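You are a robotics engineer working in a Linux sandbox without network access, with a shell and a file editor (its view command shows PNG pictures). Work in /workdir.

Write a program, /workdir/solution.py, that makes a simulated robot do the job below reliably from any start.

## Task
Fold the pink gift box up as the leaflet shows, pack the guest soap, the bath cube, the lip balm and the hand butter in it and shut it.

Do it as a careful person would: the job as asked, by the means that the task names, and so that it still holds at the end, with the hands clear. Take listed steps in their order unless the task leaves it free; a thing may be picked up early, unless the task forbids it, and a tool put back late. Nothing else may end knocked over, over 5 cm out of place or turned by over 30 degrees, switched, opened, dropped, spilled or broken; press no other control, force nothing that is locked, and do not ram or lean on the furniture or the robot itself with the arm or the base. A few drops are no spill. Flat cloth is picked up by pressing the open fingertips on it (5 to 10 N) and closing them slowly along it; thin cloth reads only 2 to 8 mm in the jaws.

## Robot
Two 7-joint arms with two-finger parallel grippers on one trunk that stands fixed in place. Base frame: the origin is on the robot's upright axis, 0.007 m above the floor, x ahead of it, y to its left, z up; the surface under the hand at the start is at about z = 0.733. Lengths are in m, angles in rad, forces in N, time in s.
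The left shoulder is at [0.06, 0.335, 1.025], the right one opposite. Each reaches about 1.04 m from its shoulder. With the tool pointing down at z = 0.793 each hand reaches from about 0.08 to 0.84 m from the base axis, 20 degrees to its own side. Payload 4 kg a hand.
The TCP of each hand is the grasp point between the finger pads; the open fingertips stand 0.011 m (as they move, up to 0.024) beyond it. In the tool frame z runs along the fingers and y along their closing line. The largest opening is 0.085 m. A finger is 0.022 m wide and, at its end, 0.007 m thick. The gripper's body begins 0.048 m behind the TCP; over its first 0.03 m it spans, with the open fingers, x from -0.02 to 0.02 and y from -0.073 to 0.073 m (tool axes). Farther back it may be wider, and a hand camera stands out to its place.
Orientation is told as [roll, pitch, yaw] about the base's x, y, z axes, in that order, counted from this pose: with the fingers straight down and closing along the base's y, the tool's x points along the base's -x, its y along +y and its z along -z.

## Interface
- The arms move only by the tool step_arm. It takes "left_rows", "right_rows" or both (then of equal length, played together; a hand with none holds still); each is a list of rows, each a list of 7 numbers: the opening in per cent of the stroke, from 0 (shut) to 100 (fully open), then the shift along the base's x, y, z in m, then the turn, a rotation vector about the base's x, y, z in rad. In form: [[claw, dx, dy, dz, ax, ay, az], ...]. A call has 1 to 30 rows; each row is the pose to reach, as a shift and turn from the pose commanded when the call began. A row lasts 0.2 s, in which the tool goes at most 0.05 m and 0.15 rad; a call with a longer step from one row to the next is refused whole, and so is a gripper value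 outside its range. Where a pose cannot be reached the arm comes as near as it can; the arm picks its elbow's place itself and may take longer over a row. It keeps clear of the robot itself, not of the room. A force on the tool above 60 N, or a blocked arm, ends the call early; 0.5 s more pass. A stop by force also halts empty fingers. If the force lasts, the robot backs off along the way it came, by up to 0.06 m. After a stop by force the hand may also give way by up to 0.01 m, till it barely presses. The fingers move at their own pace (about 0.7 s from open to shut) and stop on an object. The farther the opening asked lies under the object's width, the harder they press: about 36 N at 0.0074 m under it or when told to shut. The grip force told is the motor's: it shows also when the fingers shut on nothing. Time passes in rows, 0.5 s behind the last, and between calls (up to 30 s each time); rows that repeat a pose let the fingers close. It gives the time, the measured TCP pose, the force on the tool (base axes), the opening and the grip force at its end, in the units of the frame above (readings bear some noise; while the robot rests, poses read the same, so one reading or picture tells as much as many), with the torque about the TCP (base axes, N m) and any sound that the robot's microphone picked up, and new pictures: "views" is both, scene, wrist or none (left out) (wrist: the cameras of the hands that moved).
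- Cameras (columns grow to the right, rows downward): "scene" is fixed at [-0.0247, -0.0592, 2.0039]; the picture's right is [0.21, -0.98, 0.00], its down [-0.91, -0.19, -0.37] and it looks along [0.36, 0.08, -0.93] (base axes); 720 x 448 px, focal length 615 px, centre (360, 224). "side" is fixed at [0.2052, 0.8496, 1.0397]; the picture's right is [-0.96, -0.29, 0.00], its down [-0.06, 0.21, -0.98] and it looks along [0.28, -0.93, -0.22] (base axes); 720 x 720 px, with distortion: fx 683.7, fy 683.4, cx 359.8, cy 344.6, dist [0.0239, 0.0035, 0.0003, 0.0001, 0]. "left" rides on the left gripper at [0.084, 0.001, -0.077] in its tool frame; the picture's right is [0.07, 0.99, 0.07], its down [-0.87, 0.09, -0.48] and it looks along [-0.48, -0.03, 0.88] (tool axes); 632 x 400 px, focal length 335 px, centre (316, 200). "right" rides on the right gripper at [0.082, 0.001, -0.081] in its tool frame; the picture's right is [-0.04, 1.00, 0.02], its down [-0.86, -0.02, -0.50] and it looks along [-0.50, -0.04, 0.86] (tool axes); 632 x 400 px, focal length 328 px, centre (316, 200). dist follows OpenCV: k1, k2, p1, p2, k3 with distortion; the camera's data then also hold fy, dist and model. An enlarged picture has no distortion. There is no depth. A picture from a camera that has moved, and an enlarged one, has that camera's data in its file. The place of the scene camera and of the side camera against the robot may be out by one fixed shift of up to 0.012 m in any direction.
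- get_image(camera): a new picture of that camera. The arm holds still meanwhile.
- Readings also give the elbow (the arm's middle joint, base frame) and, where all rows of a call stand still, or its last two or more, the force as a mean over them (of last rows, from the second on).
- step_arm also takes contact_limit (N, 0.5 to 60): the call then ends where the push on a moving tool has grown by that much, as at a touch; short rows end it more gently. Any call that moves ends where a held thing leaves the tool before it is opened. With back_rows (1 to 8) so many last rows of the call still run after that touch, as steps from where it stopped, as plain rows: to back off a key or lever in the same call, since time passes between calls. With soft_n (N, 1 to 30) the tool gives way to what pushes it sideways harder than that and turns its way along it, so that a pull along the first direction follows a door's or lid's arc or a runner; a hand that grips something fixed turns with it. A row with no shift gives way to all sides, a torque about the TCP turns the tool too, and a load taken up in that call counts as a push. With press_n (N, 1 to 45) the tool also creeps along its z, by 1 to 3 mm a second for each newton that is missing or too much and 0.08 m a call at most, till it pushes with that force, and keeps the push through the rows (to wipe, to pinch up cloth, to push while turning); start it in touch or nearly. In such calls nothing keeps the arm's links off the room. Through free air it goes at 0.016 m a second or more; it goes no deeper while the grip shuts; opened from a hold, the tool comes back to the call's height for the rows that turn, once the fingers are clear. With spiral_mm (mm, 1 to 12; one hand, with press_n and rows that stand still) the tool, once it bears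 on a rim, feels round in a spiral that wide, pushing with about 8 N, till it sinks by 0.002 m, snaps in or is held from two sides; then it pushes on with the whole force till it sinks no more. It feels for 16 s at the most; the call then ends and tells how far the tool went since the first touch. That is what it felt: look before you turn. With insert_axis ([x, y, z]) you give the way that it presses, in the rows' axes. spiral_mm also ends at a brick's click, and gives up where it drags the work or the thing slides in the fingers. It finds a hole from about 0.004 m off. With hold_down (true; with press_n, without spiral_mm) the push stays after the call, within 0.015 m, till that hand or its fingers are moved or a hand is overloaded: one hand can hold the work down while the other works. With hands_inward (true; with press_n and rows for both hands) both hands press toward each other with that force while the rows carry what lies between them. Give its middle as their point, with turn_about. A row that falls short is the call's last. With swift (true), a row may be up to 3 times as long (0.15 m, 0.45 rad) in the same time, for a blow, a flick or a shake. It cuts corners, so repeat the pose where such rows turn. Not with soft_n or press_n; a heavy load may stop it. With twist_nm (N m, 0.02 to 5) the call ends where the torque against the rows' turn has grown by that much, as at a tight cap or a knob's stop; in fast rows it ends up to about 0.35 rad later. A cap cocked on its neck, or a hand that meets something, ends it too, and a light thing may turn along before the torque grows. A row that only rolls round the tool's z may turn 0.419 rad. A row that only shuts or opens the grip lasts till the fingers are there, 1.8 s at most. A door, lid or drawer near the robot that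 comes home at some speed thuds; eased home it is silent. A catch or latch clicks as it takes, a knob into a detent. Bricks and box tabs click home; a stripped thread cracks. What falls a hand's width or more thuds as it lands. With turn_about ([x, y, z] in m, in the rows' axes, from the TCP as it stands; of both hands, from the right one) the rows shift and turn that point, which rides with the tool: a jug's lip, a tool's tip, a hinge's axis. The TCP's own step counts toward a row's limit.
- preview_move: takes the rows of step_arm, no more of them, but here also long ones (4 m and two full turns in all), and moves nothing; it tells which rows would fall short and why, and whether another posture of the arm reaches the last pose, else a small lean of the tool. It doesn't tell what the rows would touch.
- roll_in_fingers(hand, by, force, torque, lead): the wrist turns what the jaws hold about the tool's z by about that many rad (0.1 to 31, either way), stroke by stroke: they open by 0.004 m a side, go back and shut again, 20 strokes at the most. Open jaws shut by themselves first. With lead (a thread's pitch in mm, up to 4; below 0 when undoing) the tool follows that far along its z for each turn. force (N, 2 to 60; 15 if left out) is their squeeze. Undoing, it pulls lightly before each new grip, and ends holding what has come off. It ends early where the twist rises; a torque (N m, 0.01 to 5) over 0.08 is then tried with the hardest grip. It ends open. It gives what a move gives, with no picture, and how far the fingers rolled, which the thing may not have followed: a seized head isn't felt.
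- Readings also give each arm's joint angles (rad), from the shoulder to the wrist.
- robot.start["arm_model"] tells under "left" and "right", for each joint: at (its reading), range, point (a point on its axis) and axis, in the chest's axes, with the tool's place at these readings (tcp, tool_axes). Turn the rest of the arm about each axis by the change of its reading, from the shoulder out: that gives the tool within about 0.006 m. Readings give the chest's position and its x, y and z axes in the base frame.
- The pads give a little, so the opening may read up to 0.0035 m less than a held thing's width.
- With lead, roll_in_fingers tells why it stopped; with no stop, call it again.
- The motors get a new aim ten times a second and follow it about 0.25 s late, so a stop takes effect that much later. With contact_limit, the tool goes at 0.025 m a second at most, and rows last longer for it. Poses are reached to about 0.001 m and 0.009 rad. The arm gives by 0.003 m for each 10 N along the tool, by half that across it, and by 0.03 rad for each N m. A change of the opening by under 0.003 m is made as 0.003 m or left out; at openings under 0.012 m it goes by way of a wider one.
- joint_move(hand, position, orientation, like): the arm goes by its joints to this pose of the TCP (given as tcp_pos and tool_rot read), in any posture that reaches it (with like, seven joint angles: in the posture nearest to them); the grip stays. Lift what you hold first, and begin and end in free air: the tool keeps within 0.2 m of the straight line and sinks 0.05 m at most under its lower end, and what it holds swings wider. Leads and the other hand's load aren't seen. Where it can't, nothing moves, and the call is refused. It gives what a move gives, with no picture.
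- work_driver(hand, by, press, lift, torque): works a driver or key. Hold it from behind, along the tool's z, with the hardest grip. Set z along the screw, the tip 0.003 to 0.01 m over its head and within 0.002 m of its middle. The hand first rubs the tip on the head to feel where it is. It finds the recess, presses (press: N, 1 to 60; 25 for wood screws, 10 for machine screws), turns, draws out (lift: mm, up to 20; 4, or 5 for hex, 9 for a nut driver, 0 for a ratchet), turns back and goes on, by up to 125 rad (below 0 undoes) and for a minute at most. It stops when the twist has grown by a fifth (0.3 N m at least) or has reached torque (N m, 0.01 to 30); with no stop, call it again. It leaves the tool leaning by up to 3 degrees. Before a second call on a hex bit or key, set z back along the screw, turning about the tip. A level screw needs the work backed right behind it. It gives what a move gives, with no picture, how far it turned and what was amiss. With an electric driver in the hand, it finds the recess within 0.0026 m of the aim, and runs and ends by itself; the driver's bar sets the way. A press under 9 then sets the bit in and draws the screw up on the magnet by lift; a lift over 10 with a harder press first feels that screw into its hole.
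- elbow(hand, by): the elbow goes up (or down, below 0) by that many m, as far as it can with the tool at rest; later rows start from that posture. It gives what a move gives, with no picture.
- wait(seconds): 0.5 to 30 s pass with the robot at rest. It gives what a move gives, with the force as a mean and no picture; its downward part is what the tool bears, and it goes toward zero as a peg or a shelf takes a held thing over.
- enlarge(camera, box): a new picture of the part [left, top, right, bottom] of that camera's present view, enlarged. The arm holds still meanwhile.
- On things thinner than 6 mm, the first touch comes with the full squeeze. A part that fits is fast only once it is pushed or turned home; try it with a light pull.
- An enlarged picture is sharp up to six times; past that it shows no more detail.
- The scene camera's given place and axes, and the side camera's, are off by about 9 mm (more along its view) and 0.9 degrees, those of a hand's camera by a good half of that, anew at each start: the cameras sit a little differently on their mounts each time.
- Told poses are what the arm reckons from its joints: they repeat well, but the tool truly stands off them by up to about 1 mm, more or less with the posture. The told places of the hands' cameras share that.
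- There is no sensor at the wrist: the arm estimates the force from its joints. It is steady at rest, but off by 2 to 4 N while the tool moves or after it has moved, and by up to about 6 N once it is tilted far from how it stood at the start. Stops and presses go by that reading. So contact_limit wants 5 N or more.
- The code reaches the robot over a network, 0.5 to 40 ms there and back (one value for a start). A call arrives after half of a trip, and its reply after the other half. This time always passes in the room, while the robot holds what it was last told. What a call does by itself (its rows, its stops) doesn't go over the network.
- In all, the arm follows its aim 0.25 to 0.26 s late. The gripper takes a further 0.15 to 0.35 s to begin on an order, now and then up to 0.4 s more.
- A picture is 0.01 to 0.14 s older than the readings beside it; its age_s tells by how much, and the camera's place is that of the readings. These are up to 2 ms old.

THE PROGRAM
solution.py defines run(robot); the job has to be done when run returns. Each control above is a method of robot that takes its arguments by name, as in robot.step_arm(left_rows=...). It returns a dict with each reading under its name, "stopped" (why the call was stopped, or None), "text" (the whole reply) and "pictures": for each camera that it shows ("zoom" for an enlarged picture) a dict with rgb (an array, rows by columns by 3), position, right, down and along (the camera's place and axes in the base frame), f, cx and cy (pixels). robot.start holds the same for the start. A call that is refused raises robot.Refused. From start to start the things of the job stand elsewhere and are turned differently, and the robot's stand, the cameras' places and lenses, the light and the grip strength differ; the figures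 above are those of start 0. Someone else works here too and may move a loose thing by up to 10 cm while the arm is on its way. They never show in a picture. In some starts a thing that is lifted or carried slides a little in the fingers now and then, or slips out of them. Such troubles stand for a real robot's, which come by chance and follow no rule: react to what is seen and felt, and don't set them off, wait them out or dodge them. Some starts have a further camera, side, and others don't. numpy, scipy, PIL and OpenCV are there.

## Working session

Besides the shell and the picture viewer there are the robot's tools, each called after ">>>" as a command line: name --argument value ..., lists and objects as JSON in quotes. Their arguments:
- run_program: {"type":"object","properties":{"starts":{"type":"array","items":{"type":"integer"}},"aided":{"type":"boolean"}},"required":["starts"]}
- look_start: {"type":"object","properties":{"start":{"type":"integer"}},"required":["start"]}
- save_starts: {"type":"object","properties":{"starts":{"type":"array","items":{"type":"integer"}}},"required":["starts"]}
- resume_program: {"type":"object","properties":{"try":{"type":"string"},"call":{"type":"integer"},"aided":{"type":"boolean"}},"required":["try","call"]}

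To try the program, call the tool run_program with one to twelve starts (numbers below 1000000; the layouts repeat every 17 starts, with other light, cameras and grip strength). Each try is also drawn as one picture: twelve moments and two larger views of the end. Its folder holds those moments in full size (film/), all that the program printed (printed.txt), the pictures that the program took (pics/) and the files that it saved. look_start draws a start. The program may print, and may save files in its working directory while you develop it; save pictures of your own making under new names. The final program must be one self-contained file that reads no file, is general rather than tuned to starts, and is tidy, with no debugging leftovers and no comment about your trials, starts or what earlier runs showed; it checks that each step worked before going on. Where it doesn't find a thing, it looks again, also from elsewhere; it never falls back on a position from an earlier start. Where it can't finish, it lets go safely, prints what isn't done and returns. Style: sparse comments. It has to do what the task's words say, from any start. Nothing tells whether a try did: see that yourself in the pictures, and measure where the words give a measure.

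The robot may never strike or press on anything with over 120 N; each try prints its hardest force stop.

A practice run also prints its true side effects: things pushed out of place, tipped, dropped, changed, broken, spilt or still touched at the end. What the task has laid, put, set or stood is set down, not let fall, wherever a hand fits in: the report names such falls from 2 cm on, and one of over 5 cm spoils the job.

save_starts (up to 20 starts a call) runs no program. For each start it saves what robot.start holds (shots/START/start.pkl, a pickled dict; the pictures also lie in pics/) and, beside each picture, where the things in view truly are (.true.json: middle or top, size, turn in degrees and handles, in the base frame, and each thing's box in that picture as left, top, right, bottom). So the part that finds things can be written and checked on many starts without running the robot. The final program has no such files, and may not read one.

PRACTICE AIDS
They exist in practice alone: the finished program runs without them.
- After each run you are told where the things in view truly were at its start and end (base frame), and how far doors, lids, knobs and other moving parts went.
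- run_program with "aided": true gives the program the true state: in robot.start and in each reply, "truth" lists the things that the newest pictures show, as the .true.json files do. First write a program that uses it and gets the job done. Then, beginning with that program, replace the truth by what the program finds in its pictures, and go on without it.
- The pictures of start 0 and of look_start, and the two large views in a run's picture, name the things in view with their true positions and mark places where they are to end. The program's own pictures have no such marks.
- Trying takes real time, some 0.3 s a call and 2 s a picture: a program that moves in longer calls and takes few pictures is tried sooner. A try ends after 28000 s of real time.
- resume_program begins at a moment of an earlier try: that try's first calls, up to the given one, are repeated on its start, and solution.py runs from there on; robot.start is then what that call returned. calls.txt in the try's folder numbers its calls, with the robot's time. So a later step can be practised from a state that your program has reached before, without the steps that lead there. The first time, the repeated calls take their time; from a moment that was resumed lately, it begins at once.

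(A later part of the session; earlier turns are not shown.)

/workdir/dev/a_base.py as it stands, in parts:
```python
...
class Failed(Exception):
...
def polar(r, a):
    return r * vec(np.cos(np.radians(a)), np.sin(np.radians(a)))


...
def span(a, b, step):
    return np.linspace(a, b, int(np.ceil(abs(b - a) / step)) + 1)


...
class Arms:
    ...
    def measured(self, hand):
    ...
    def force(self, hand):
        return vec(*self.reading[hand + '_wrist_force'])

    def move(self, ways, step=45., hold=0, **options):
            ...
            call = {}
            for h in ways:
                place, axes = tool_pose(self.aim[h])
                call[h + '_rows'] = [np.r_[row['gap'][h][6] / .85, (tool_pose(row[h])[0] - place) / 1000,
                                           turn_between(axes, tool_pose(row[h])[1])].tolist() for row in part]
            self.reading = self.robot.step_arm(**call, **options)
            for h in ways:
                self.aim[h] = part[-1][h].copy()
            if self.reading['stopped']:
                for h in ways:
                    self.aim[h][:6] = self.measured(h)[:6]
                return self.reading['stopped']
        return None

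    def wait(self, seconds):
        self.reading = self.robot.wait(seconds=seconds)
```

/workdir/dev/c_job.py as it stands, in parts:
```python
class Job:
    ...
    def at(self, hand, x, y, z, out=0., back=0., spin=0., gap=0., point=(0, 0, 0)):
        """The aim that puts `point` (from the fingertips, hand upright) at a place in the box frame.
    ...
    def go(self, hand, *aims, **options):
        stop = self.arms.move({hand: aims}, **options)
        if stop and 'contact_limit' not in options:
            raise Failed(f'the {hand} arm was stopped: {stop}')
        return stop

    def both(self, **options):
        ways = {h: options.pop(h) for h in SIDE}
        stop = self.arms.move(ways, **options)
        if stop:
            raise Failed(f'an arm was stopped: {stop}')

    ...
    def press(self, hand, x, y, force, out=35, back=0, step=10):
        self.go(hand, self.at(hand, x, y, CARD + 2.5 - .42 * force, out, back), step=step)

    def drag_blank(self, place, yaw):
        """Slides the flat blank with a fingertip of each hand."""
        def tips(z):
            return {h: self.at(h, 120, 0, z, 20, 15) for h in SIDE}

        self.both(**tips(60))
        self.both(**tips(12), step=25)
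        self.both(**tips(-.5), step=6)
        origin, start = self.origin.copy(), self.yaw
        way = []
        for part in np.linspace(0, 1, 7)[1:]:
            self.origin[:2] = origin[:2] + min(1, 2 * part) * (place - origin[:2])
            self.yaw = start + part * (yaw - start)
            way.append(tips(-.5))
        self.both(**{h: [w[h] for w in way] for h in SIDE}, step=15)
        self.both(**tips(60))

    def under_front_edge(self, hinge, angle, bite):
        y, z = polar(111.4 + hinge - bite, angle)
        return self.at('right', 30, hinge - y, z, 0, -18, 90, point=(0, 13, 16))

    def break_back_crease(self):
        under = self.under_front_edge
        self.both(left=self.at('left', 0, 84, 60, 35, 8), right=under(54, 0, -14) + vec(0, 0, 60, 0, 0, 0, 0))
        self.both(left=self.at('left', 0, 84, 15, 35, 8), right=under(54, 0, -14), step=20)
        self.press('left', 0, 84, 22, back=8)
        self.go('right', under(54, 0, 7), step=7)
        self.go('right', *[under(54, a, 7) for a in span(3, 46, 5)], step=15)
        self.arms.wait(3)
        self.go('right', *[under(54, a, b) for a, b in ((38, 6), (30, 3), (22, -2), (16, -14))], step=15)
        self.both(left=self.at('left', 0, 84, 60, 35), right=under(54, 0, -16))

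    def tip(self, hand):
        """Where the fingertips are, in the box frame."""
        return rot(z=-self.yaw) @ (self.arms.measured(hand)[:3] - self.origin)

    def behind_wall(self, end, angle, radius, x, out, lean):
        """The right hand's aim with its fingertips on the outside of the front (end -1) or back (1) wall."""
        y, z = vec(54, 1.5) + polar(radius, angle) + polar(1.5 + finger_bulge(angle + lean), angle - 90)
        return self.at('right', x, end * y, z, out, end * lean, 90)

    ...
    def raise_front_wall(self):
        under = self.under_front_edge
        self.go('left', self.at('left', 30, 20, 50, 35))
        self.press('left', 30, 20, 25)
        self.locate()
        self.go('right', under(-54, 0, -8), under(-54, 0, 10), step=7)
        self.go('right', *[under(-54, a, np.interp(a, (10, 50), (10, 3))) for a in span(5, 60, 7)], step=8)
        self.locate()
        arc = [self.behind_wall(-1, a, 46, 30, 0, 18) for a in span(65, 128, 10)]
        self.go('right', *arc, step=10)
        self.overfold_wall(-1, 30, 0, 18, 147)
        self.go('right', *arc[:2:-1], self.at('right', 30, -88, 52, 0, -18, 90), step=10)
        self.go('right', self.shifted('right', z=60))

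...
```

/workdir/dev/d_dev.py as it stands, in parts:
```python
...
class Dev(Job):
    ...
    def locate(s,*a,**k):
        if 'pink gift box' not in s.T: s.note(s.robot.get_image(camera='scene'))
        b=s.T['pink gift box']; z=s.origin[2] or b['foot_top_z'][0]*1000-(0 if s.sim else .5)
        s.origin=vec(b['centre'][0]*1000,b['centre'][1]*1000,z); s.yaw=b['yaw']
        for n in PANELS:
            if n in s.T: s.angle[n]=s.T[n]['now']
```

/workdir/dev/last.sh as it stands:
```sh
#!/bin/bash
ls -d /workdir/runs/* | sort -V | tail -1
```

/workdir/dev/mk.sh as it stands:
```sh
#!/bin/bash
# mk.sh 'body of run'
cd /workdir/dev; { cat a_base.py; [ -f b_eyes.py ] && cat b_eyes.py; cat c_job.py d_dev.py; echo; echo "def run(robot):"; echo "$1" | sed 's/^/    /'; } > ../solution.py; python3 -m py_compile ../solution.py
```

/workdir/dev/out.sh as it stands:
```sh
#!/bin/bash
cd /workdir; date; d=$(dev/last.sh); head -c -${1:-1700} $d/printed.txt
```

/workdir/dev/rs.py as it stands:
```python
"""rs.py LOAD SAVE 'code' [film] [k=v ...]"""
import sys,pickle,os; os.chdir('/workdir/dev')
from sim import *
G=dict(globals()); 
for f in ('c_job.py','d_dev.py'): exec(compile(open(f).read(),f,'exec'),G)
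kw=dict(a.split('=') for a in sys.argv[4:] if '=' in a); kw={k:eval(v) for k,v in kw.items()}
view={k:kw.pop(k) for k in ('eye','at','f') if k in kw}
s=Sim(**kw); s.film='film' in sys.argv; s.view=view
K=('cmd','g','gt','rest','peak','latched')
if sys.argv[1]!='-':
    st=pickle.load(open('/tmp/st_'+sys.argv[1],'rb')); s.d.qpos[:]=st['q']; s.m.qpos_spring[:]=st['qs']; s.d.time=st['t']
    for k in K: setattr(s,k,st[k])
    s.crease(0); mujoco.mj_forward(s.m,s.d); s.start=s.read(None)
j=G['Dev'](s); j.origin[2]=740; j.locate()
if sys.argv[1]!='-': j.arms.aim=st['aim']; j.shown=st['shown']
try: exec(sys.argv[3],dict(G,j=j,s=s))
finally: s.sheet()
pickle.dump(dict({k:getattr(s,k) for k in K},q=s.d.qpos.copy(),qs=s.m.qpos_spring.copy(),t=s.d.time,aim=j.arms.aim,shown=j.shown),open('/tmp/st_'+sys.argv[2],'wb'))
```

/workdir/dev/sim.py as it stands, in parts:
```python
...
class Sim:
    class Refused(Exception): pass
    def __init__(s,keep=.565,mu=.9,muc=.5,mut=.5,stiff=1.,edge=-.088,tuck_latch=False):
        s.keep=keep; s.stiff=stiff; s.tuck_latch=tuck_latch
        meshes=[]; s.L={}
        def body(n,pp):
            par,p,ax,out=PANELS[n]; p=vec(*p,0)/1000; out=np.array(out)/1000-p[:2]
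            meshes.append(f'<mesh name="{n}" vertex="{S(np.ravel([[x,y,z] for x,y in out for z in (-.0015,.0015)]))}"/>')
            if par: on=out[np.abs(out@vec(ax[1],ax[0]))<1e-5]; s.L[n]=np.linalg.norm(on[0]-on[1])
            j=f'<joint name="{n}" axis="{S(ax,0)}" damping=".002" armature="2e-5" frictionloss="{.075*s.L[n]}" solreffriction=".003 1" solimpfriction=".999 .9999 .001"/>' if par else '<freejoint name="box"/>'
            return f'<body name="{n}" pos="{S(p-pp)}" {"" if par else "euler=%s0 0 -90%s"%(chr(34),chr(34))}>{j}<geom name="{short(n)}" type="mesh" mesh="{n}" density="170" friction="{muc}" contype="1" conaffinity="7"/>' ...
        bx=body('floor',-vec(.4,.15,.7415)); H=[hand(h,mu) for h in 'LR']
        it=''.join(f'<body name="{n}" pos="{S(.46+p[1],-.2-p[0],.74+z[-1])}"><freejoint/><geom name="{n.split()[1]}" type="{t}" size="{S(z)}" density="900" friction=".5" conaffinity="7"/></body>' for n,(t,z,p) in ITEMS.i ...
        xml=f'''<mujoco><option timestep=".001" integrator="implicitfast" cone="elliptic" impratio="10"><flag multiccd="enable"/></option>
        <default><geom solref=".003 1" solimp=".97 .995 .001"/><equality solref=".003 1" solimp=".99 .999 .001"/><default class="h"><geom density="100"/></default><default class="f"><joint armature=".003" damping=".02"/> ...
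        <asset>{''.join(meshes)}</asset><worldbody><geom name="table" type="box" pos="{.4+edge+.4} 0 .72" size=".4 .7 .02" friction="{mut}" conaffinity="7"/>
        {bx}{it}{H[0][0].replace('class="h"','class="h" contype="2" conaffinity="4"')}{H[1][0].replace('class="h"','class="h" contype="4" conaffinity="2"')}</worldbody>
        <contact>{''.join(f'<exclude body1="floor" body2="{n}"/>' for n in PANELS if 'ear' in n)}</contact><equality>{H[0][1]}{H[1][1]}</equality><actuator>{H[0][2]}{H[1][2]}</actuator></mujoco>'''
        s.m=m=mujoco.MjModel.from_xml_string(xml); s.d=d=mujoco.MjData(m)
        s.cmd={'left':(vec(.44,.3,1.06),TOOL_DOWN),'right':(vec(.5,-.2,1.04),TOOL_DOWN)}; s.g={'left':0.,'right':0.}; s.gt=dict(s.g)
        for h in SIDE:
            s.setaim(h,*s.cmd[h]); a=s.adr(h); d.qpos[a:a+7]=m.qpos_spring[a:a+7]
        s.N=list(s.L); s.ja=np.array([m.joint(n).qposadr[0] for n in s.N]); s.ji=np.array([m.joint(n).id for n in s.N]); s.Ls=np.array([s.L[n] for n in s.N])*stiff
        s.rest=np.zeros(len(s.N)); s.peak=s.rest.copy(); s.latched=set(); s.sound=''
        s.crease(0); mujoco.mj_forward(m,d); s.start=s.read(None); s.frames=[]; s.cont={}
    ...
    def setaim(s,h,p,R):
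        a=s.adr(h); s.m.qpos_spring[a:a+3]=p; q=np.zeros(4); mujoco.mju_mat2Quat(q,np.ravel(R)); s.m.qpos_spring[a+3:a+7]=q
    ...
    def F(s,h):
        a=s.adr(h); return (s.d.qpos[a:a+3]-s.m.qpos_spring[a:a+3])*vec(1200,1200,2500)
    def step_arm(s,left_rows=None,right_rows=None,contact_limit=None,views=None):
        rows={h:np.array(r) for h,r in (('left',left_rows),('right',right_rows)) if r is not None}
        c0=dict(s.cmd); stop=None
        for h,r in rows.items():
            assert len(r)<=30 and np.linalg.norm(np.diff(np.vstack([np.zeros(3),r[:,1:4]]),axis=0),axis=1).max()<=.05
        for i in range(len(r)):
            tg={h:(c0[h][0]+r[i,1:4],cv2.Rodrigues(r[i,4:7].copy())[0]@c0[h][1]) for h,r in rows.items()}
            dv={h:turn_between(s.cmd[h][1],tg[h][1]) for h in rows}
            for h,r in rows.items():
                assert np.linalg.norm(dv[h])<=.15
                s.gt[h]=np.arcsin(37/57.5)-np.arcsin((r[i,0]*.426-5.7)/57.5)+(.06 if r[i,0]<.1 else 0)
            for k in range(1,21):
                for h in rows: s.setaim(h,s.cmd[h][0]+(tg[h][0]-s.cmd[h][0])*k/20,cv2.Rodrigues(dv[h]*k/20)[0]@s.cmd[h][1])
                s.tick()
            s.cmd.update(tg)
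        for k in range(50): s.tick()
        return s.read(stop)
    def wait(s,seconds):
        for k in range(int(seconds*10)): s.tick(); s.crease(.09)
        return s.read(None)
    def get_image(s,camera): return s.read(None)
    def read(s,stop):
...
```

>>> run_program --starts '[0]' --aided true

```text
start 0: the program ran to its end; ended at 0 s after 100 calls; force stops 0; side effects: none; picture: runs/020_start0/film.png
truly, at the start (base frame, m): pink gift box middle [0.401, 0.168, 0.735], turned -143.0 degrees; guest soap middle [0.443, -0.129, 0.747], turned 4.0 degrees; pink gift box inside top [0.404, 0.165, 0.736], turned -143.0 degrees; bath cube middle [0.348, -0.189, 0.749], turned -96.0 degrees; lip balm middle [0.353, -0.122, 0.747], turned -90.0 degrees; hand butter middle [0.437, -0.191, 0.748], turned -90.0 degrees; pink gift box back wall middle [0.452, 0.102, 0.735], turned to -0.0 degrees (shut 90.0, open 0.0); gift tray middle [0.395, -0.156, 0.739], turned -90.0 degrees; pink gift box lid middle [0.502, 0.037, 0.735], turned to -0.0 degrees (shut 90.0, open 0.0); pink gift box left back ear middle [0.539, 0.171, 0.735], turned to 0.0 degrees (shut 90.0, open 0.0); pink gift box right back ear middle [0.363, 0.035, 0.735], turned to 0.0 degrees (shut 90.0, open 0.0); pink gift box left outer wall middle [0.497, 0.241, 0.735], turned to -0.0 degrees (shut 90.0, open 0.0); pink gift box right outer wall middle [0.306, 0.095, 0.735], turned to -0.0 degrees (shut 90.0, open 0.0); pink gift box left lid wing middle [0.582, 0.098, 0.735], turned to 0.0 degrees (shut 90.0, open 0.0); pink gift box front wall middle [0.351, 0.233, 0.735], turned to 0.0 degrees (shut 90.0, open 0.0); pink gift box tuck flap middle [0.549, -0.024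, 0.735], turned to -0.0 degrees (shut 90.0, open 0.0)
truly, at the end (base frame, m): pink gift box middle [0.401, 0.168, 0.735], turned -143.0 degrees; guest soap middle [0.443, -0.129, 0.747], turned 4.0 degrees; pink gift box inside top [0.404, 0.165, 0.736], turned -143.0 degrees; bath cube middle [0.348, -0.189, 0.749], turned -96.0 degrees; lip balm middle [0.353, -0.122, 0.747], turned -90.0 degrees; hand butter middle [0.437, -0.191, 0.748], turned -90.0 degrees; pink gift box back wall middle [0.452, 0.102, 0.735], turned to -0.0 degrees (shut 90.0, open 0.0); gift tray middle [0.395, -0.156, 0.739], turned -90.0 degrees; pink gift box lid middle [0.502, 0.037, 0.735], turned to -0.0 degrees (shut 90.0, open 0.0); pink gift box left back ear middle [0.539, 0.171, 0.735], turned to 0.0 degrees (shut 90.0, open 0.0); pink gift box right back ear middle [0.363, 0.035, 0.735], turned to 0.0 degrees (shut 90.0, open 0.0); pink gift box left outer wall middle [0.497, 0.241, 0.735], turned to -0.0 degrees (shut 90.0, open 0.0); pink gift box right outer wall middle [0.306, 0.095, 0.735], turned to -0.0 degrees (shut 90.0, open 0.0); pink gift box left lid wing middle [0.582, 0.098, 0.735], turned to 0.0 degrees (shut 90.0, open 0.0); pink gift box front wall middle [0.351, 0.233, 0.735], turned to 0.0 degrees (shut 90.0, open 0.0); pink gift box tuck flap middle [0.549, -0.024, 0.735], turned to -0.0 degrees (shut 90.0, open 0.0)
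truly, parts that move: pink gift box back wall turns from 90 (shut) to 0 (open) degrees: -0 at the start, -0 to -0 on the way, -0 at the end; pink gift box lid turns from 90 (shut) to 0 (open) degrees: -0 at the start, -0 to -0 on the way, -0 at the end; pink gift box left back ear turns from 90 (shut) to 0 (open) degrees: 0 at the start, 0 to 0 on the way, 0 at the end; pink gift box right back ear turns from 90 (shut) to 0 (open) degrees: 0 at the start, 0 to 0 on the way, 0 at the end; pink gift box left outer wall turns from 90 (shut) to 0 (open) degrees: -0 at the start, -0 to -0 on the way, -0 at the end; pink gift box right outer wall turns from 90 (shut) to 0 (open) degrees: -0 at the start, -0 to -0 on the way, -0 at the end; pink gift box left lid wing turns from 90 (shut) to 0 (open) degrees: 0 at the start, 0 to 0 on the way, 0 at the end; pink gift box front wall turns from 90 (shut) to 0 (open) degrees: 0 at the start, 0 to 0 on the way, 0 at the end
e; it does with the tool turned by [0.0, 0.524, 0.0] rad about the base axes)
right hand would fall short: row 1 (row 1: the arm would meet the robot's body; short by 0.023 m and 0.07 rad; no clear posture reaches the last pose from here; it does with the tool turned by [0.0, 0.524, 0.0] rad about the base axes)
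20 0 0 ["robot's body; 0.024", "robot's body; 0.023", "robot's body; 0.019", 'ok', 'ok']
20 0 -18 ["robot's body; 0.05", "robot's body; 0.048", "robot's body; 0.036", "robot's body; 0.011", 'ok']
20 30 -15 ['he shoulder); 0.163', 'he shoulder); 0.139', 'he shoulder); 0.113', 'he shoulder); 0.086', 'he shoulder); 0.048']
20 50 -12 ['he shoulder); 0.176', 'he shoulder); 0.155', 'he shoulder); 0.131', 'he shoulder); 0.105', 'he shoulder); 0.078']
20 60 -20 ['he shoulder); 0.204', 'he shoulder); 0.182', 'he shoulder); 0.16', 'he shoulder); 0.136', 'he shoulder); 0.11']
140 0 0 ["robot's body; 0.026", "robot's body; 0.025", "robot's body; 0.022", 'ok', 'ok']
140 0 -18 ["robot's body; 0.061", "robot's body; 0.056", "robot's body; 0.04", "robot's body; 0.012", 'ok']
140 30 -15 ["robot's body; 0.064", "robot's body; 0.062", "robot's body; 0.04", 'ok', 'ok']
140 50 -12 ['he shoulder); 0.14', 'he shoulder); 0.102', "robot's body; 0.041", "robot's body; 0.021", 'ok']
140 60 -20 ['he shoulder); 0.199', 'he shoulder); 0.172', 'he shoulder); 0.142', 'he shoulder); 0.081', 'ok']
220 0 0 ["robot's body; 0.027", "robot's body; 0.027", "robot's body; 0.023", 'ok', 'he other arm; 0.214']
220 0 -18 ["robot's body; 0.058", "robot's body; 0.057", "robot's body; 0.044", "robot's body; 0.003", 'ok']
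220 30 -15 ["robot's body; 0.068", "robot's body; 0.066", "robot's body; 0.043", "robot's body; 0.003", 'ok']
220 50 -12 ["robot's body; 0.077", "robot's body; 0.073", "robot's body; 0.045", "robot's body; 0.023", 'ok']
220 60 -20 ["robot's body; 0.095", "robot's body; 0.084", "robot's body; 0.059", "robot's body; 0.039", 'ok']
330 0 0 ["robot's body; 0.061", 'he other arm; 0.367', 'he other arm; 0.377', 'he other arm; 0.381', 'he other arm; 0.383']
330 0 -18 ['he other arm; 0.125', 'he other arm; 0.1', 'he other arm; 0.081', 'he other arm; 0.057', 'he other arm; 0.021']
330 30 -15 ["robot's body; 0.076", "robot's body; 0.074", "robot's body; 0.05", 'ok', 'ok']
330 50 -12 ["robot's body; 0.086", "robot's body; 0.083", "robot's body; 0.05", "robot's body; 0.025", 'ok']
330 60 -20 ["robot's body; 0.106", "robot's body; 0.094", "robot's body; 0.066", "robot's body; 0.044", 'ok']
```

```bash
/workdir/dev/out.sh
```

```text
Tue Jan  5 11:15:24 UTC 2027
right hand would fall short: row 1 (row 1: the arm would meet the robot's body; short by 0.024 m and 0.07 rad; no clear posture reaches the last pose from here; it does with the tool turned by [0.0, 0.524, 0.0] rad about the base axes)
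right hand would fall short: row 1 (row 1: the arm would meet the robot's body; short by 0.023 m and 0.07 rad; no clear posture reaches the last pose from here; it does with the tool turned by [0.0, 0.524, 0.0] rad about the base axes)
20 0 0 ["robot's body; 0.024", "robot's body; 0.023", "robot's body; 0.019", 'ok', 'ok']
20 0 -18 ["robot's body; 0.05", "robot's body; 0.048", "robot's body; 0.036", "robot's body; 0.011", 'ok']
20 30 -15 ['he shoulder); 0.163', 'he shoulder); 0.139', 'he shoulder); 0.113', 'he shoulder); 0.086', 'he shoulder); 0.048']
20 50 -12 ['he shoulder); 0.176', 'he shoulder); 0.155', 'he shoulder); 0.131', 'he shoulder); 0.105', 'he shoulder); 0.078']
20 60 -20 ['he shoulder); 0.204', 'he 
```

View /workdir/runs/019_start0/film.png

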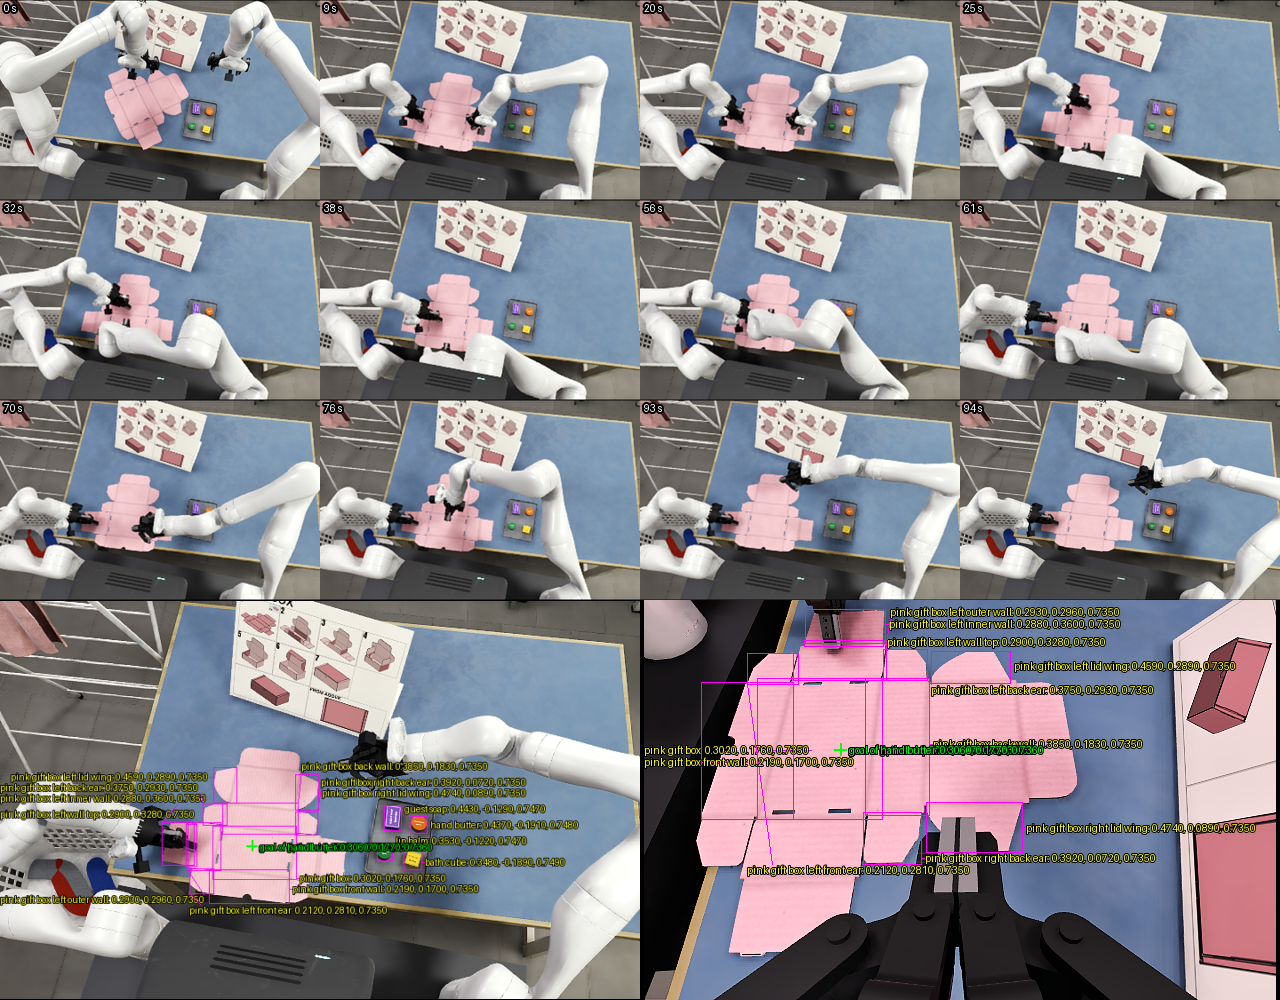

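```bash
cd /workdir/dev; python3 - <<'E'
s=open('c_job.py').read()
a=s.index("    def under_front_edge"); b=s.index("    def tip(self")
s=s[:a]+'''    def front_edge(self, crease, angle, bite, above=0.):
        """The right hand's aim with the inner edge of a pad against the blank's front edge."""
        y, z = polar(111.4 + crease - bite, angle)
        return self.at('right', 30, crease - y, z + above - .3, 0, -7, 90, 30, point=(0, -15, 0))

    def feel_table(self):
        self.go('right', self.front_edge(54, 0, -9, 10), step=25)
        if not self.go('right', self.front_edge(54, 0, -9, -12), step=2.5, contact_limit=6):
            raise Failed('the table was not felt where the cameras show it')
        push = max(0., self.arms.force('right')[2] - 2)
        print('table', self.tip('right')[2] - 2.6, push)
        self.origin[2] += self.tip('right')[2] - 2.6

    def break_back_crease(self):
        edge = self.front_edge
        self.both(left=self.at('left', 0, 84, 40, 35, 8), right=edge(54, 0, -9, 50))
        self.feel_table()
        self.go('left', self.at('left', 0, 84, 12, 35, 8), step=20)
        self.press('left', 0, 84, 22, back=8)
        self.go('right', edge(54, 0, -8), edge(54, 0, 10), step=5)
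        self.go('right', *[edge(54, a, 10) for a in (1, 3, *span(6, 46, 5))], step=15)
        self.arms.wait(2.5)
        self.go('right', *[edge(54, a, b) for a, b in ((38, 10), (30, 9), (24, 6), (22, -14))], step=15)
        self.both(left=self.at('left', 0, 84, 60, 35), right=edge(54, 0, -20, 50))

'''+s[b:]
a=s.index("        under = self.under_front_edge"); b=s.index("        arc = [self.behind_wall(-1")
s=s[:a]+'''        def under(angle, bite):
            y, z = polar(57.4 - bite, angle)
            return self.at('right', 30, -54 - y, z, 0, -18, 90, point=(0, 13, 14))

        edge = self.front_edge
        self.go('left', self.at('left', 30, 15, 50, 35))
        self.press('left', 30, 15, 32)
        self.locate()
        self.go('right', edge(-54, 0, -9, 8), step=25)
        self.go('right', edge(-54, 0, -8), edge(-54, 0, 17), step=5)
        self.go('right', *[edge(-54, a, 17 - a / 10, a / 12) for a in span(6, 48, 7)], step=8)
        self.arms.wait(2.5)
        self.go('right', edge(-54, 36, 10), edge(-54, 32, -6), step=8)
        self.go('right', under(30, -22), hold=3)
        self.locate()
        self.go('right', under(22, -8), *[under(a, np.interp(a, (22, 50), (6, 3))) for a in span(22, 60, 8)], step=8)
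'''+s[b:]
s=s.replace("tips(-.5)","tips(-1.)")
open('c_job.py','w').write(s)
s=open('a_base.py').read()
s=s.replace('''            if self.reading['stopped']:
                for h in ways:
                    self.aim[h][:6] = self.measured(h)[:6]
                return self.reading['stopped']
''','''            stop = self.reading['stopped'] or ('out of reach' if 'out of reach' in self.reading['text'] else None)
            if stop:
                for h in ways:
                    self.aim[h][:6] = self.measured(h)[:6]
                return stop
''')
open('a_base.py','w').write(s)
s=open('sim.py').read()
s=s.replace("edge=-.088","edge=-.15").replace("            s.cmd.update(tg)\n","""            s.cmd.update(tg)
            if contact_limit and max(np.linalg.norm(s.F(h)-F0[h]) for h in rows)>contact_limit:
                stop='touch'
                for h in rows: s.cmd[h]=(s.d.body(h[0].upper()).xpos.copy(),s.cmd[h][1]); s.setaim(h,*s.cmd[h])
                break
""").replace("stop=None\n","stop=None; F0={h:s.F(h) for h in rows}\n",1)
open('sim.py','w').write(s)
E
python3 rs.py - a 'j.break_back_crease();j.verbose=1; j.raise_front_wall()'
```

```text
2.7 crease | 
3.6 _table | 
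5.1 _table | Rpad/table:8
table 0.008857404855370898 0.0
6.0 crease | 
6.9 crease Le[-0 -0 12]F[-0 -0 30] | Lpad/bw:30
8.4 crease Re[0 -9 1]F[0 -11 2] | Rpad/table:15 Lpad/bw:33 Rpad/fw:10
11.1 crease Re[0 -10 4]F[1 -11 9] box[0 14 35 0 41] fw=8 bw=40 | Rpad/table:1 Rpad/fw:17 Lpad/bw:31
11.3 crease box[0 14 35 0 41] | Rpad/fw:16 Lpad/bw:30
13.4 crease box[0 5 19 0 20] fw=1 bw=20 | Rpad/fw:19 Lpad/bw:30
14.3 crease box[0 3 16 0 17] | Lpad/bw:17
15.2 t_wall box[0 4 17 0 18] | Rpad/fw:0
16.9 t_wall Le[-0 0 15]F[-0 0 37] | Lpad/f:46
17.8 t_wall bw=18 | Lpad/f:42
19.8 t_wall Re[1 -14 1]F[1 -17 2] Rgap31.9 | Lpad/f:42 Rpad/table:17 Rpad/fw:17
21.7 t_wall Re[1 -9 2]F[1 -11 5] box[-0 3 0 1 0] fw=41 | Rpad/table:3 Lpad/f:43 Rpad/fw:17
21.9 t_wall box[-0 3 0 1 0] | Lpad/f:40 Rpad/fw:12
23.4 t_wall box[-0 3 0 1 0] fw=21 | Lpad/f:42 Rpad/fw:13
24.9 t_wall box[-0 3 0 1 0] | Lpad/f:41
27.4 t_wall Re[0 -4 0]F[0 -4 0] fw=58 | Lpad/f:44 Rbak/fw:7
29.5 t_wall Re[-0 -3 1]F[-0 -4 3] fw=124 lfe=-2 rfe=-2 | Lpad/f:45 Rbak/fw:4 lfe/low:7 rfe/row:7 Rpad/fw:5
30.4 d_wall Re[-0 -4 1]F[-0 -5 4] fw=137 lfe=-10 rfe=-10 | Lpad/f:42 Rpad/fw:6 lfe/low:24 rfe/row:24
est 135.6 45
31.3 d_wall Re[-0 -4 1]F[-0 -5 4] fw=148 lfe=-21 rfe=-21 | Lpad/f:43 Rpad/fw:7 lfe/low:29 rfe/row:29
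est 148.5 46
32.0 d_wall | Lpad/f:42 Rpad/fw:6 lfe/low:23 rfe/row:22
34.5 t_wall fw=85 lfe=-13 rfe=-13 | Lpad/f:45 Rpad/fw:4 lfe/low:18 rfe/row:18 Rbak/fw:6
35.4 t_wall | Lpad/f:45
```

```bash
cd /workdir/dev; ./mk.sh 'j=Dev(robot); j.locate(); j.verbose=0
goal=vec(max(j.origin[0]-20,350),j.origin[1]+20)
j.drag_blank(goal,-90); j.locate(); j.verbose=1
j.break_back_crease(); j.raise_front_wall(); j.raise_back_wall()'; grep -n "def " c_job.py
```

```text
3:    def __init__(self, robot):
10:    def at(self, hand, x, y, z, out=0., back=0., spin=0., gap=0., point=(0, 0, 0)):
21:    def go(self, hand, *aims, **options):
27:    def both(self, **options):
33:    def shifted(self, hand, x=0., y=0., z=0., gap=None):
40:    def press(self, hand, x, y, force, out=35, back=0, step=10):
43:    def drag_blank(self, place, yaw):
45:        def tips(z):
60:    def front_edge(self, crease, angle, bite, above=0.):
65:    def feel_table(self):
73:    def break_back_crease(self):
85:    def tip(self, hand):
89:    def behind_wall(self, end, angle, radius, x, out, lean):
94:    def overfold_wall(self, end, x, out, lean, goal):
109:    def raise_front_wall(self):
110:        def under(angle, bite):
132:    def raise_back_wall(self):
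133:        def flap(angle, x=52):
149:    def pinch_front_wall(self, hand):
158:    def fold_front_ear(self, hand):
159:        def round_crease(angle):
170:    def fold_back_ear(self, hand):
180:    def fold_side(self, hand):
184:        def finger(place, out, gap):
```

>>> run_program --starts '[0,14,6]' --aided true

```text
start 0: the program ran to its end; ended at 94 s after 45 calls; force stops 0; side effects: gift box left side is still touched; gift box left roll is still touched; picture: runs/021_start0/film.png
truly, at the start (base frame, m): pink gift box middle [0.401, 0.168, 0.735], turned -143.0 degrees; guest soap middle [0.443, -0.129, 0.747], turned 4.0 degrees; pink gift box inside top [0.404, 0.165, 0.736], turned -143.0 degrees; bath cube middle [0.348, -0.189, 0.749], turned -96.0 degrees; lip balm middle [0.353, -0.122, 0.747], turned -90.0 degrees; hand butter middle [0.437, -0.191, 0.748], turned -90.0 degrees; pink gift box back wall middle [0.452, 0.102, 0.735], turned to -0.0 degrees (shut 90.0, open 0.0); gift tray middle [0.395, -0.156, 0.739], turned -90.0 degrees; pink gift box lid middle [0.502, 0.037, 0.735], turned to -0.0 degrees (shut 90.0, open 0.0); pink gift box left back ear middle [0.539, 0.171, 0.735], turned to 0.0 degrees (shut 90.0, open 0.0); pink gift box right back ear middle [0.363, 0.035, 0.735], turned to 0.0 degrees (shut 90.0, open 0.0); pink gift box left outer wall middle [0.497, 0.241, 0.735], turned to -0.0 degrees (shut 90.0, open 0.0); pink gift box right outer wall middle [0.306, 0.095, 0.735], turned to -0.0 degrees (shut 90.0, open 0.0); pink gift box left lid wing middle [0.582, 0.098, 0.735], turned to 0.0 degrees (shut 90.0, open 0.0); pink gift box front wall middle [0.351, 0.233, 0.735], turned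 to 0.0 degrees (shut 90.0, open 0.0); pink gift box tuck flap middle [0.549, -0.024, 0.735], turned to -0.0 degrees (shut 90.0, open 0.0)
truly, at the end (base frame, m): pink gift box middle [0.386, 0.19, 0.735], turned -94.0 degrees; guest soap middle [0.443, -0.129, 0.747], turned 4.0 degrees; pink gift box inside top [0.39, 0.19, 0.736], turned -94.0 degrees; bath cube middle [0.348, -0.189, 0.749], turned -96.0 degrees; lip balm middle [0.353, -0.122, 0.747], turned -90.0 degrees; hand butter middle [0.437, -0.191, 0.748], turned -90.0 degrees; pink gift box left wall top middle [0.397, 0.342, 0.735], turned to 0.4 degrees (shut 90.0, open 0.0); pink gift box left inner wall middle [0.399, 0.374, 0.735], turned to -0.0 degrees (shut 90.0, open 0.0); pink gift box left outer wall middle [0.394, 0.31, 0.735], turned to -0.1 degrees (shut 90.0, open 0.0); pink gift box left front ear middle [0.332, 0.305, 0.762], turned to -12.3 degrees (shut 90.0, open 0.0); pink gift box left back ear middle [0.455, 0.296, 0.762], turned to -16.8 degrees (shut 90.0, open 0.0); pink gift box left lid wing middle [0.447, 0.287, 0.846], turned to 0.1 degrees (shut 90.0, open 0.0); pink gift box right lid wing middle [0.433, 0.086, 0.846], turned to 0.1 degrees (shut 90.0, open 0.0); pink gift box front wall middle [0.329, 0.194, 0.763], turned to 84.1 degrees (shut 90.0, open 0.0); pink gift box back wall middle [0.44, 0.187, 0.764], turned to 89.4 degrees (shut 90.0, open 0.0); pink gift box lid middle [0.44, 0.187, 0.845], turned to 1.5 degrees (shut 90.0, open 0.0)
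truly, parts that move: pink gift box back wall turns from 90 (shut) to 0 (open) degrees: -0 at the start, -0 to 151.7 on the way, 89.4 at the end; pink gift box lid turns from 90 (shut) to 0 (open) degrees: -0 at the start, -0.5 to 7.6 on the way, 1.5 at the end; pink gift box left back ear turns from 90 (shut) to 0 (open) degrees: 0 at the start, -39.4 to 0 on the way, -16.8 at the end; pink gift box right back ear turns from 90 (shut) to 0 (open) degrees: 0 at the start, -39.4 to 0.1 on the way, -39.4 at the end; pink gift box left outer wall turns from 90 (shut) to 0 (open) degrees: -0 at the start, -0.1 to 1.1 on the way, -0.1 at the end; pink gift box right outer wall turns from 90 (shut) to 0 (open) degrees: -0 at the start, -0 to 1 on the way, 0.1 at the end; pink gift box left lid wing turns from 90 (shut) to 0 (open) degrees: 0 at the start, 0 to 0.1 on the way, 0.1 at the end; pink gift box front wall turns from 90 (shut) to 0 (open) degrees: 0 at the start, 0 to 146.3 on the way, 84.1 at the end
12.9 crease Le[1 -0 -0]F[-1 4 -1]
15.8 _table stopped in row 7 (right hand): the force on the tool changed by as much as was asked; the commanded pose now lies on the row's line, as far along as the tool go
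table 0.025482406929677293 0.0
17.6 crease Le[0 -0 9]F[-3 -3 18]
19.1 crease Re[-0 -7 1]F[3 -8 3] box[-0 3 1 0 0]
21.9 crease Re[0 -7 3]F[3 -9 7] box[-0 17 36 0 41] bw=40 fw=8
24.9 crease box[-0 17 36 0 41]
27.0 crease box[-0 6 16 0 16] bw=16 fw=1
27.9 crease box[-1 4 16 -1 16]
28.8 t_wall Le[0 -0 0]F[-1 4 -2] box[-1 4 16 -1 16]
30.5 t_wall Le[1 -0 13]F[-2 -2 32] box[-1 2 1 -1 0]
33.3 t_wall Re[0 -12 1]F[3 -13 6] Rgap32.0 box[-0 4 1 1 0]
35.2 t_wall Re[1 -7 -1]F[4 -9 1] box[-1 6 1 2 0] fw=39
38.2 t_wall box[-1 6 1 2 0]
39.8 t_wall box[-1 6 1 2 0] fw=18
41.3 t_wall box[-1 6 1 2 0]
43.9 t_wall Re[-1 -4 -0]F[2 -5 1] fw=56
46.0 t_wall Re[-0 -3 -1]F[1 -5 1] fw=123
46.9 d_wall Re[-0 -4 0]F[2 -6 1] fw=136 rfe=-2 lfe=-2
est 137.1 44
47.9 d_wall Re[-0 -6 3]F[5 -10 7] fw=142 rfe=-13 lfe=-13
est 143.9 44
48.5 d_wall Re[-1 -7 4]F[5 -10 8] fw=144 rfe=-19 lfe=-19
est 146.1 44
56.0 d_wall fw=146 rfe=-28 lfe=-28
58.5 t_wall fw=86 rfe=-12 lfe=-12
61.5 k_wall box[0 -2 10 0 10] bw=14
62.6 k_wall Le[0 -1 14]F[1 -2 34] box[0 -3 1 0 0]
70.6 k_wall l=8
74.2 k_wall bw=126 l=1
75.1 d_wall Re[-0 4 1]F[0 3 3] bw=136 lbe=-2
est 134.1 43
76.0 d_wall Re[-0 9 7]F[0 7 9] bw=140 lbe=-5 rbe=-4
est 139.4 44
76.9 d_wall Re[-0 12 10]F[4 9 17] bw=142 lbe=-8 rbe=-8
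est 141.8 44
77.6 d_wall Re[-0 14 13]F[3 10 18] box[0 -2 1 -1 0] bw=143 lbe=-12 rbe=-11
est 144.0 45
78.3 d_wall Re[-0 14 14]F[4 12 21] box[0 -2 1 -1 0] bw=145 lbe=-16 rbe=-16
est 146.1 45
85.8 d_wall box[0 -3 1 -1 0] bw=152 lbe=-39 rbe=-39 fw=84
89.1 k_wall box[0 -3 1 -1 0] l=3 lbe=-17
93.1 k_wall box[0 -3 1 -1 0] l=2
94.2 k_wall box[0 -3 1 -1 0] bw=89

start 14: the program ran to its end; ended at 94 s after 44 calls; force stops 0; side effects: gift box left side is still touched; gift box left roll is still touched; picture: runs/021_start14/film.png
truly, at the start (base frame, m): pink gift box middle [0.316, 0.218, 0.748], turned -101.0 degrees; guest soap middle [0.425, -0.152, 0.76], turned -16.0 degrees; pink gift box inside top [0.32, 0.217, 0.75], turned -101.0 degrees; bath cube middle [0.307, -0.173, 0.761], turned -116.0 degrees; lip balm middle [0.334, -0.113, 0.76], turned -110.0 degrees; hand butter middle [0.399, -0.209, 0.761], turned -110.0 degrees; pink gift box left lid wing middle [0.497, 0.285, 0.748], turned to 0.0 degrees (shut 90.0, open 0.0); pink gift box lid middle [0.477, 0.186, 0.748], turned to -0.0 degrees (shut 90.0, open 0.0); pink gift box left back ear middle [0.418, 0.311, 0.748], turned to 0.0 degrees (shut 90.0, open 0.0); pink gift box back wall middle [0.398, 0.202, 0.748], turned to -0.0 degrees (shut 90.0, open 0.0); pink gift box tuck flap middle [0.554, 0.171, 0.748], turned to -0.0 degrees (shut 90.0, open 0.0); gift tray middle [0.367, -0.16, 0.753], turned -110.0 degrees; pink gift box left outer wall middle [0.339, 0.336, 0.748], turned to -0.0 degrees (shut 90.0, open 0.0); pink gift box right lid wing middle [0.458, 0.087, 0.748], turned to 0.0 degrees (shut 90.0, open 0.0); pink gift box left wall top middle [0.346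, 0.368, 0.748], turned to 0.0 degrees (shut 90.0, open 0.0); pink gift box left inner wall middle [0.352, 0.399, 0.748], turned to 0.0 degrees (shut 90.0, open 0.0)
truly, at the end (base frame, m): pink gift box middle [0.352, 0.237, 0.748], turned -92.0 degrees; guest soap middle [0.425, -0.152, 0.76], turned -16.0 degrees; pink gift box inside top [0.356, 0.237, 0.75], turned -92.0 degrees; bath cube middle [0.307, -0.173, 0.761], turned -116.0 degrees; lip balm middle [0.334, -0.113, 0.76], turned -110.0 degrees; hand butter middle [0.399, -0.209, 0.761], turned -110.0 degrees; pink gift box left wall top middle [0.357, 0.389, 0.748], turned to 0.4 degrees (shut 90.0, open 0.0); pink gift box left inner wall middle [0.358, 0.421, 0.748], turned to -0.0 degrees (shut 90.0, open 0.0); pink gift box left outer wall middle [0.356, 0.357, 0.748], turned to -0.1 degrees (shut 90.0, open 0.0); pink gift box left back ear middle [0.418, 0.344, 0.776], turned to -24.2 degrees (shut 90.0, open 0.0); pink gift box left front ear middle [0.274, 0.351, 0.749], turned to 1.2 degrees (shut 90.0, open 0.0); pink gift box left lid wing middle [0.404, 0.336, 0.859], turned to 0.1 degrees (shut 90.0, open 0.0); pink gift box right lid wing middle [0.398, 0.135, 0.859], turned to 0.1 degrees (shut 90.0, open 0.0); pink gift box back wall middle [0.405, 0.235, 0.777], turned to 91.7 degrees (shut 90.0, open 0.0); pink gift box front wall middle [0.269, 0.24, 0.748], turned to 0.0 degrees (shut 90.0, open 0.0); pink gift box right back ear middle [0.411, 0.126, 0.776], turned to -24.2 degrees (shut 90.0, open 0.0)
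truly, parts that move: pink gift box left lid wing turns from 90 (shut) to 0 (open) degrees: 0 at the start, 0 to 0.1 on the way, 0.1 at the end; pink gift box lid turns from 90 (shut) to 0 (open) degrees: -0 at the start, -0.1 to 7.4 on the way, 1.5 at the end; pink gift box left back ear turns from 90 (shut) to 0 (open) degrees: 0 at the start, -54.4 to 0 on the way, -24.2 at the end; pink gift box back wall turns from 90 (shut) to 0 (open) degrees: -0 at the start, -0 to 155.7 on the way, 91.7 at the end; pink gift box tuck flap turns from 90 (shut) to 0 (open) degrees: -0 at the start, -0 to 0.2 on the way, 0.2 at the end; pink gift box left outer wall turns from 90 (shut) to 0 (open) degrees: -0 at the start, -0.1 to 1.2 on the way, -0.1 at the end; pink gift box right lid wing turns from 90 (shut) to 0 (open) degrees: 0 at the start, 0 to 0.1 on the way, 0.1 at the end; pink gift box left wall top turns from 90 (shut) to 0 (open) degrees: 0 at the start, 0 to 0.4 on the way, 0.4 at the end
15.3 _table stopped in row 7 (right hand): the force on the tool changed by as much as was asked; the commanded pose now lies on the row's line, as far along as the tool go
table -0.1743761459176545 0.0
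17.2 crease Le[-0 0 9]F[-3 -4 23]
18.7 crease Re[-0 -7 1]F[1 -9 2] box[-0 2 0 0 0]
21.5 crease Re[-0 -7 3]F[3 -8 4] box[0 17 36 1 41] bw=40 fw=8
24.5 crease box[0 17 36 1 41]
26.6 crease box[1 6 16 1 16] bw=16 fw=1
27.5 crease box[-0 4 16 0 16]
28.5 t_wall box[-0 4 16 0 16]
30.2 t_wall Le[0 0 12]F[-4 -3 34] box[-0 2 0 0 0]
33.0 t_wall Re[0 -12 1]F[3 -14 1] Rgap32.0 box[-1 3 0 1 0]
35.0 t_wall box[-1 5 0 2 0]
38.0 t_wall box[-1 5 0 2 0]
39.5 t_wall box[-1 5 0 2 0]
41.1 t_wall box[-1 5 0 2 0]
45.7 t_wall Re[0 -0 0]F[-1 -1 -4]
est 140.2 46
est 147.5 47
61.0 k_wall Le[0 0 14]F[-1 -5 38]
69.0 k_wall l=7 bw=126
72.7 k_wall l=1
73.6 d_wall Re[0 3 2]F[-2 4 2] lbe=-2 bw=136
est 134.1 45
74.5 d_wall Re[1 8 7]F[-1 9 8] lbe=-6 bw=140 rbe=-5
est 139.4 45
75.4 d_wall Re[1 11 11]F[2 12 13] lbe=-11 bw=143 rbe=-11
est 142.5 46
76.2 d_wall Re[1 12 12]F[2 13 15] lbe=-16 bw=145 rbe=-16
est 145.0 45
76.9 d_wall Re[1 14 13]F[4 13 17] lbe=-20 bw=146 rbe=-20
est 146.5 45
84.4 d_wall box[1 -2 0 -1 0] lbe=-54 bw=156 rbe=-54
87.7 k_wall box[1 -2 0 -1 0] l=3 lbe=-24 bw=128
91.7 k_wall box[1 -2 0 -1 0] bw=92
93.6 k_wall box[1 -2 0 -1 0] rbe=-24

start 6: the program crashed; ended at 3 s after 1 calls; force stops 0; side effects: none; picture: runs/021_start6/film.png
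truly, at the start (base frame, m): pink gift box middle [0.412, 0.363, 0.749], turned -58.0 degrees; guest soap middle [0.44, -0.006, 0.762], turned 6.0 degrees; pink gift box inside top [0.415, 0.365, 0.751], turned -58.0 degrees; bath cube middle [0.345, -0.067, 0.764], turned -94.0 degrees; lip balm middle [0.347, -0.004, 0.761], turned -88.0 degrees; hand butter middle [0.437, -0.066, 0.763], turned -88.0 degrees; pink gift box back wall middle [0.482, 0.407, 0.749], turned to -0.0 degrees (shut 90.0, open 0.0); pink gift box lid middle [0.551, 0.45, 0.749], turned to -0.0 degrees (shut 90.0, open 0.0); pink gift box right back ear middle [0.54, 0.312, 0.749], turned to 0.0 degrees (shut 90.0, open 0.0); pink gift box right lid wing middle [0.605, 0.365, 0.749], turned to 0.0 degrees (shut 90.0, open 0.0); pink gift box right outer wall middle [0.476, 0.261, 0.749], turned to -0.0 degrees (shut 90.0, open 0.0); pink gift box tuck flap middle [0.617, 0.492, 0.749], turned to -0.0 degrees (shut 90.0, open 0.0); pink gift box left lid wing middle [0.498, 0.536, 0.749], turned to 0.0 degrees (shut 90.0, open 0.0); pink gift box left back ear middle [0.422, 0.5, 0.749], turned to 0.0 degrees (shut 90.0, open 0.0); pink gift box right wall top middle [0.493, 0.234, 0.749], turned to 0.0 degrees (shut 90.0, open 0.0); pink gift box right inner wall middle [0.51, 0.207, 0.749], turned to 0.0 degrees (shut 90.0, open 0.0)
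truly, at the end (base frame, m): pink gift box middle [0.412, 0.363, 0.749], turned -58.0 degrees; guest soap middle [0.44, -0.006, 0.762], turned 6.0 degrees; pink gift box inside top [0.415, 0.365, 0.751], turned -58.0 degrees; bath cube middle [0.345, -0.067, 0.764], turned -94.0 degrees; lip balm middle [0.347, -0.004, 0.761], turned -88.0 degrees; hand butter middle [0.437, -0.066, 0.763], turned -88.0 degrees; pink gift box left outer wall middle [0.348, 0.465, 0.749], turned to -0.0 degrees (shut 90.0, open 0.0); pink gift box left wall top middle [0.331, 0.492, 0.749], turned to 0.0 degrees (shut 90.0, open 0.0); pink gift box right wall top middle [0.493, 0.234, 0.749], turned to 0.0 degrees (shut 90.0, open 0.0); pink gift box left back ear middle [0.422, 0.5, 0.749], turned to 0.0 degrees (shut 90.0, open 0.0); pink gift box right inner wall middle [0.51, 0.207, 0.749], turned to 0.0 degrees (shut 90.0, open 0.0); pink gift box right outer wall middle [0.476, 0.261, 0.749], turned to -0.0 degrees (shut 90.0, open 0.0); pink gift box left inner wall middle [0.314, 0.519, 0.749], turned to 0.0 degrees (shut 90.0, open 0.0); pink gift box right front ear middle [0.402, 0.225, 0.749], turned to -0.0 degrees (shut 90.0, open 0.0); pink gift box left front ear middle [0.284, 0.414, 0.749], turned to -0.0 degrees (shut 90.0, open 0.0); pink gift box right back ear middle [0.54, 0.312, 0.749], turned to 0.0 degrees (shut 90.0, open 0.0)
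truly, parts that move: pink gift box back wall turns from 90 (shut) to 0 (open) degrees: -0 at the start, -0 to -0 on the way, -0 at the end; pink gift box lid turns from 90 (shut) to 0 (open) degrees: -0 at the start, -0 to -0 on the way, -0 at the end; pink gift box right back ear turns from 90 (shut) to 0 (open) degrees: 0 at the start, 0 to 0 on the way, 0 at the end; pink gift box right lid wing turns from 90 (shut) to 0 (open) degrees: 0 at the start, 0 to 0 on the way, 0 at the end; pink gift box right outer wall turns from 90 (shut) to 0 (open) degrees: -0 at the start, -0 to -0 on the way, -0 at the end; pink gift box tuck flap turns from 90 (shut) to 0 (open) degrees: -0 at the start, -0 to -0 on the way, -0 at the end; pink gift box left lid wing turns from 90 (shut) to 0 (open) degrees: 0 at the start, 0 to 0 on the way, 0 at the end; pink gift box left back ear turns from 90 (shut) to 0 (open) degrees: 0 at the start, 0 to 0 on the way, 0 at the end
Traceback (most recent call last):
  File "solution.py", line 398, in run
    j.drag_blank(goal,-90); j.locate(); j.verbose=1
    ~~~~~~~~~~~~^^^^^^^^^^
  File "solution.py", line 198, in drag_blank
    self.both(**tips(60))
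    ~~~~~~~~~^^^^^^^^^^^^
  File "solution.py", line 181, in both
    raise Failed(f'an arm was stopped: {stop}')
<run_path>.Failed: an arm was stopped: out of reach
```

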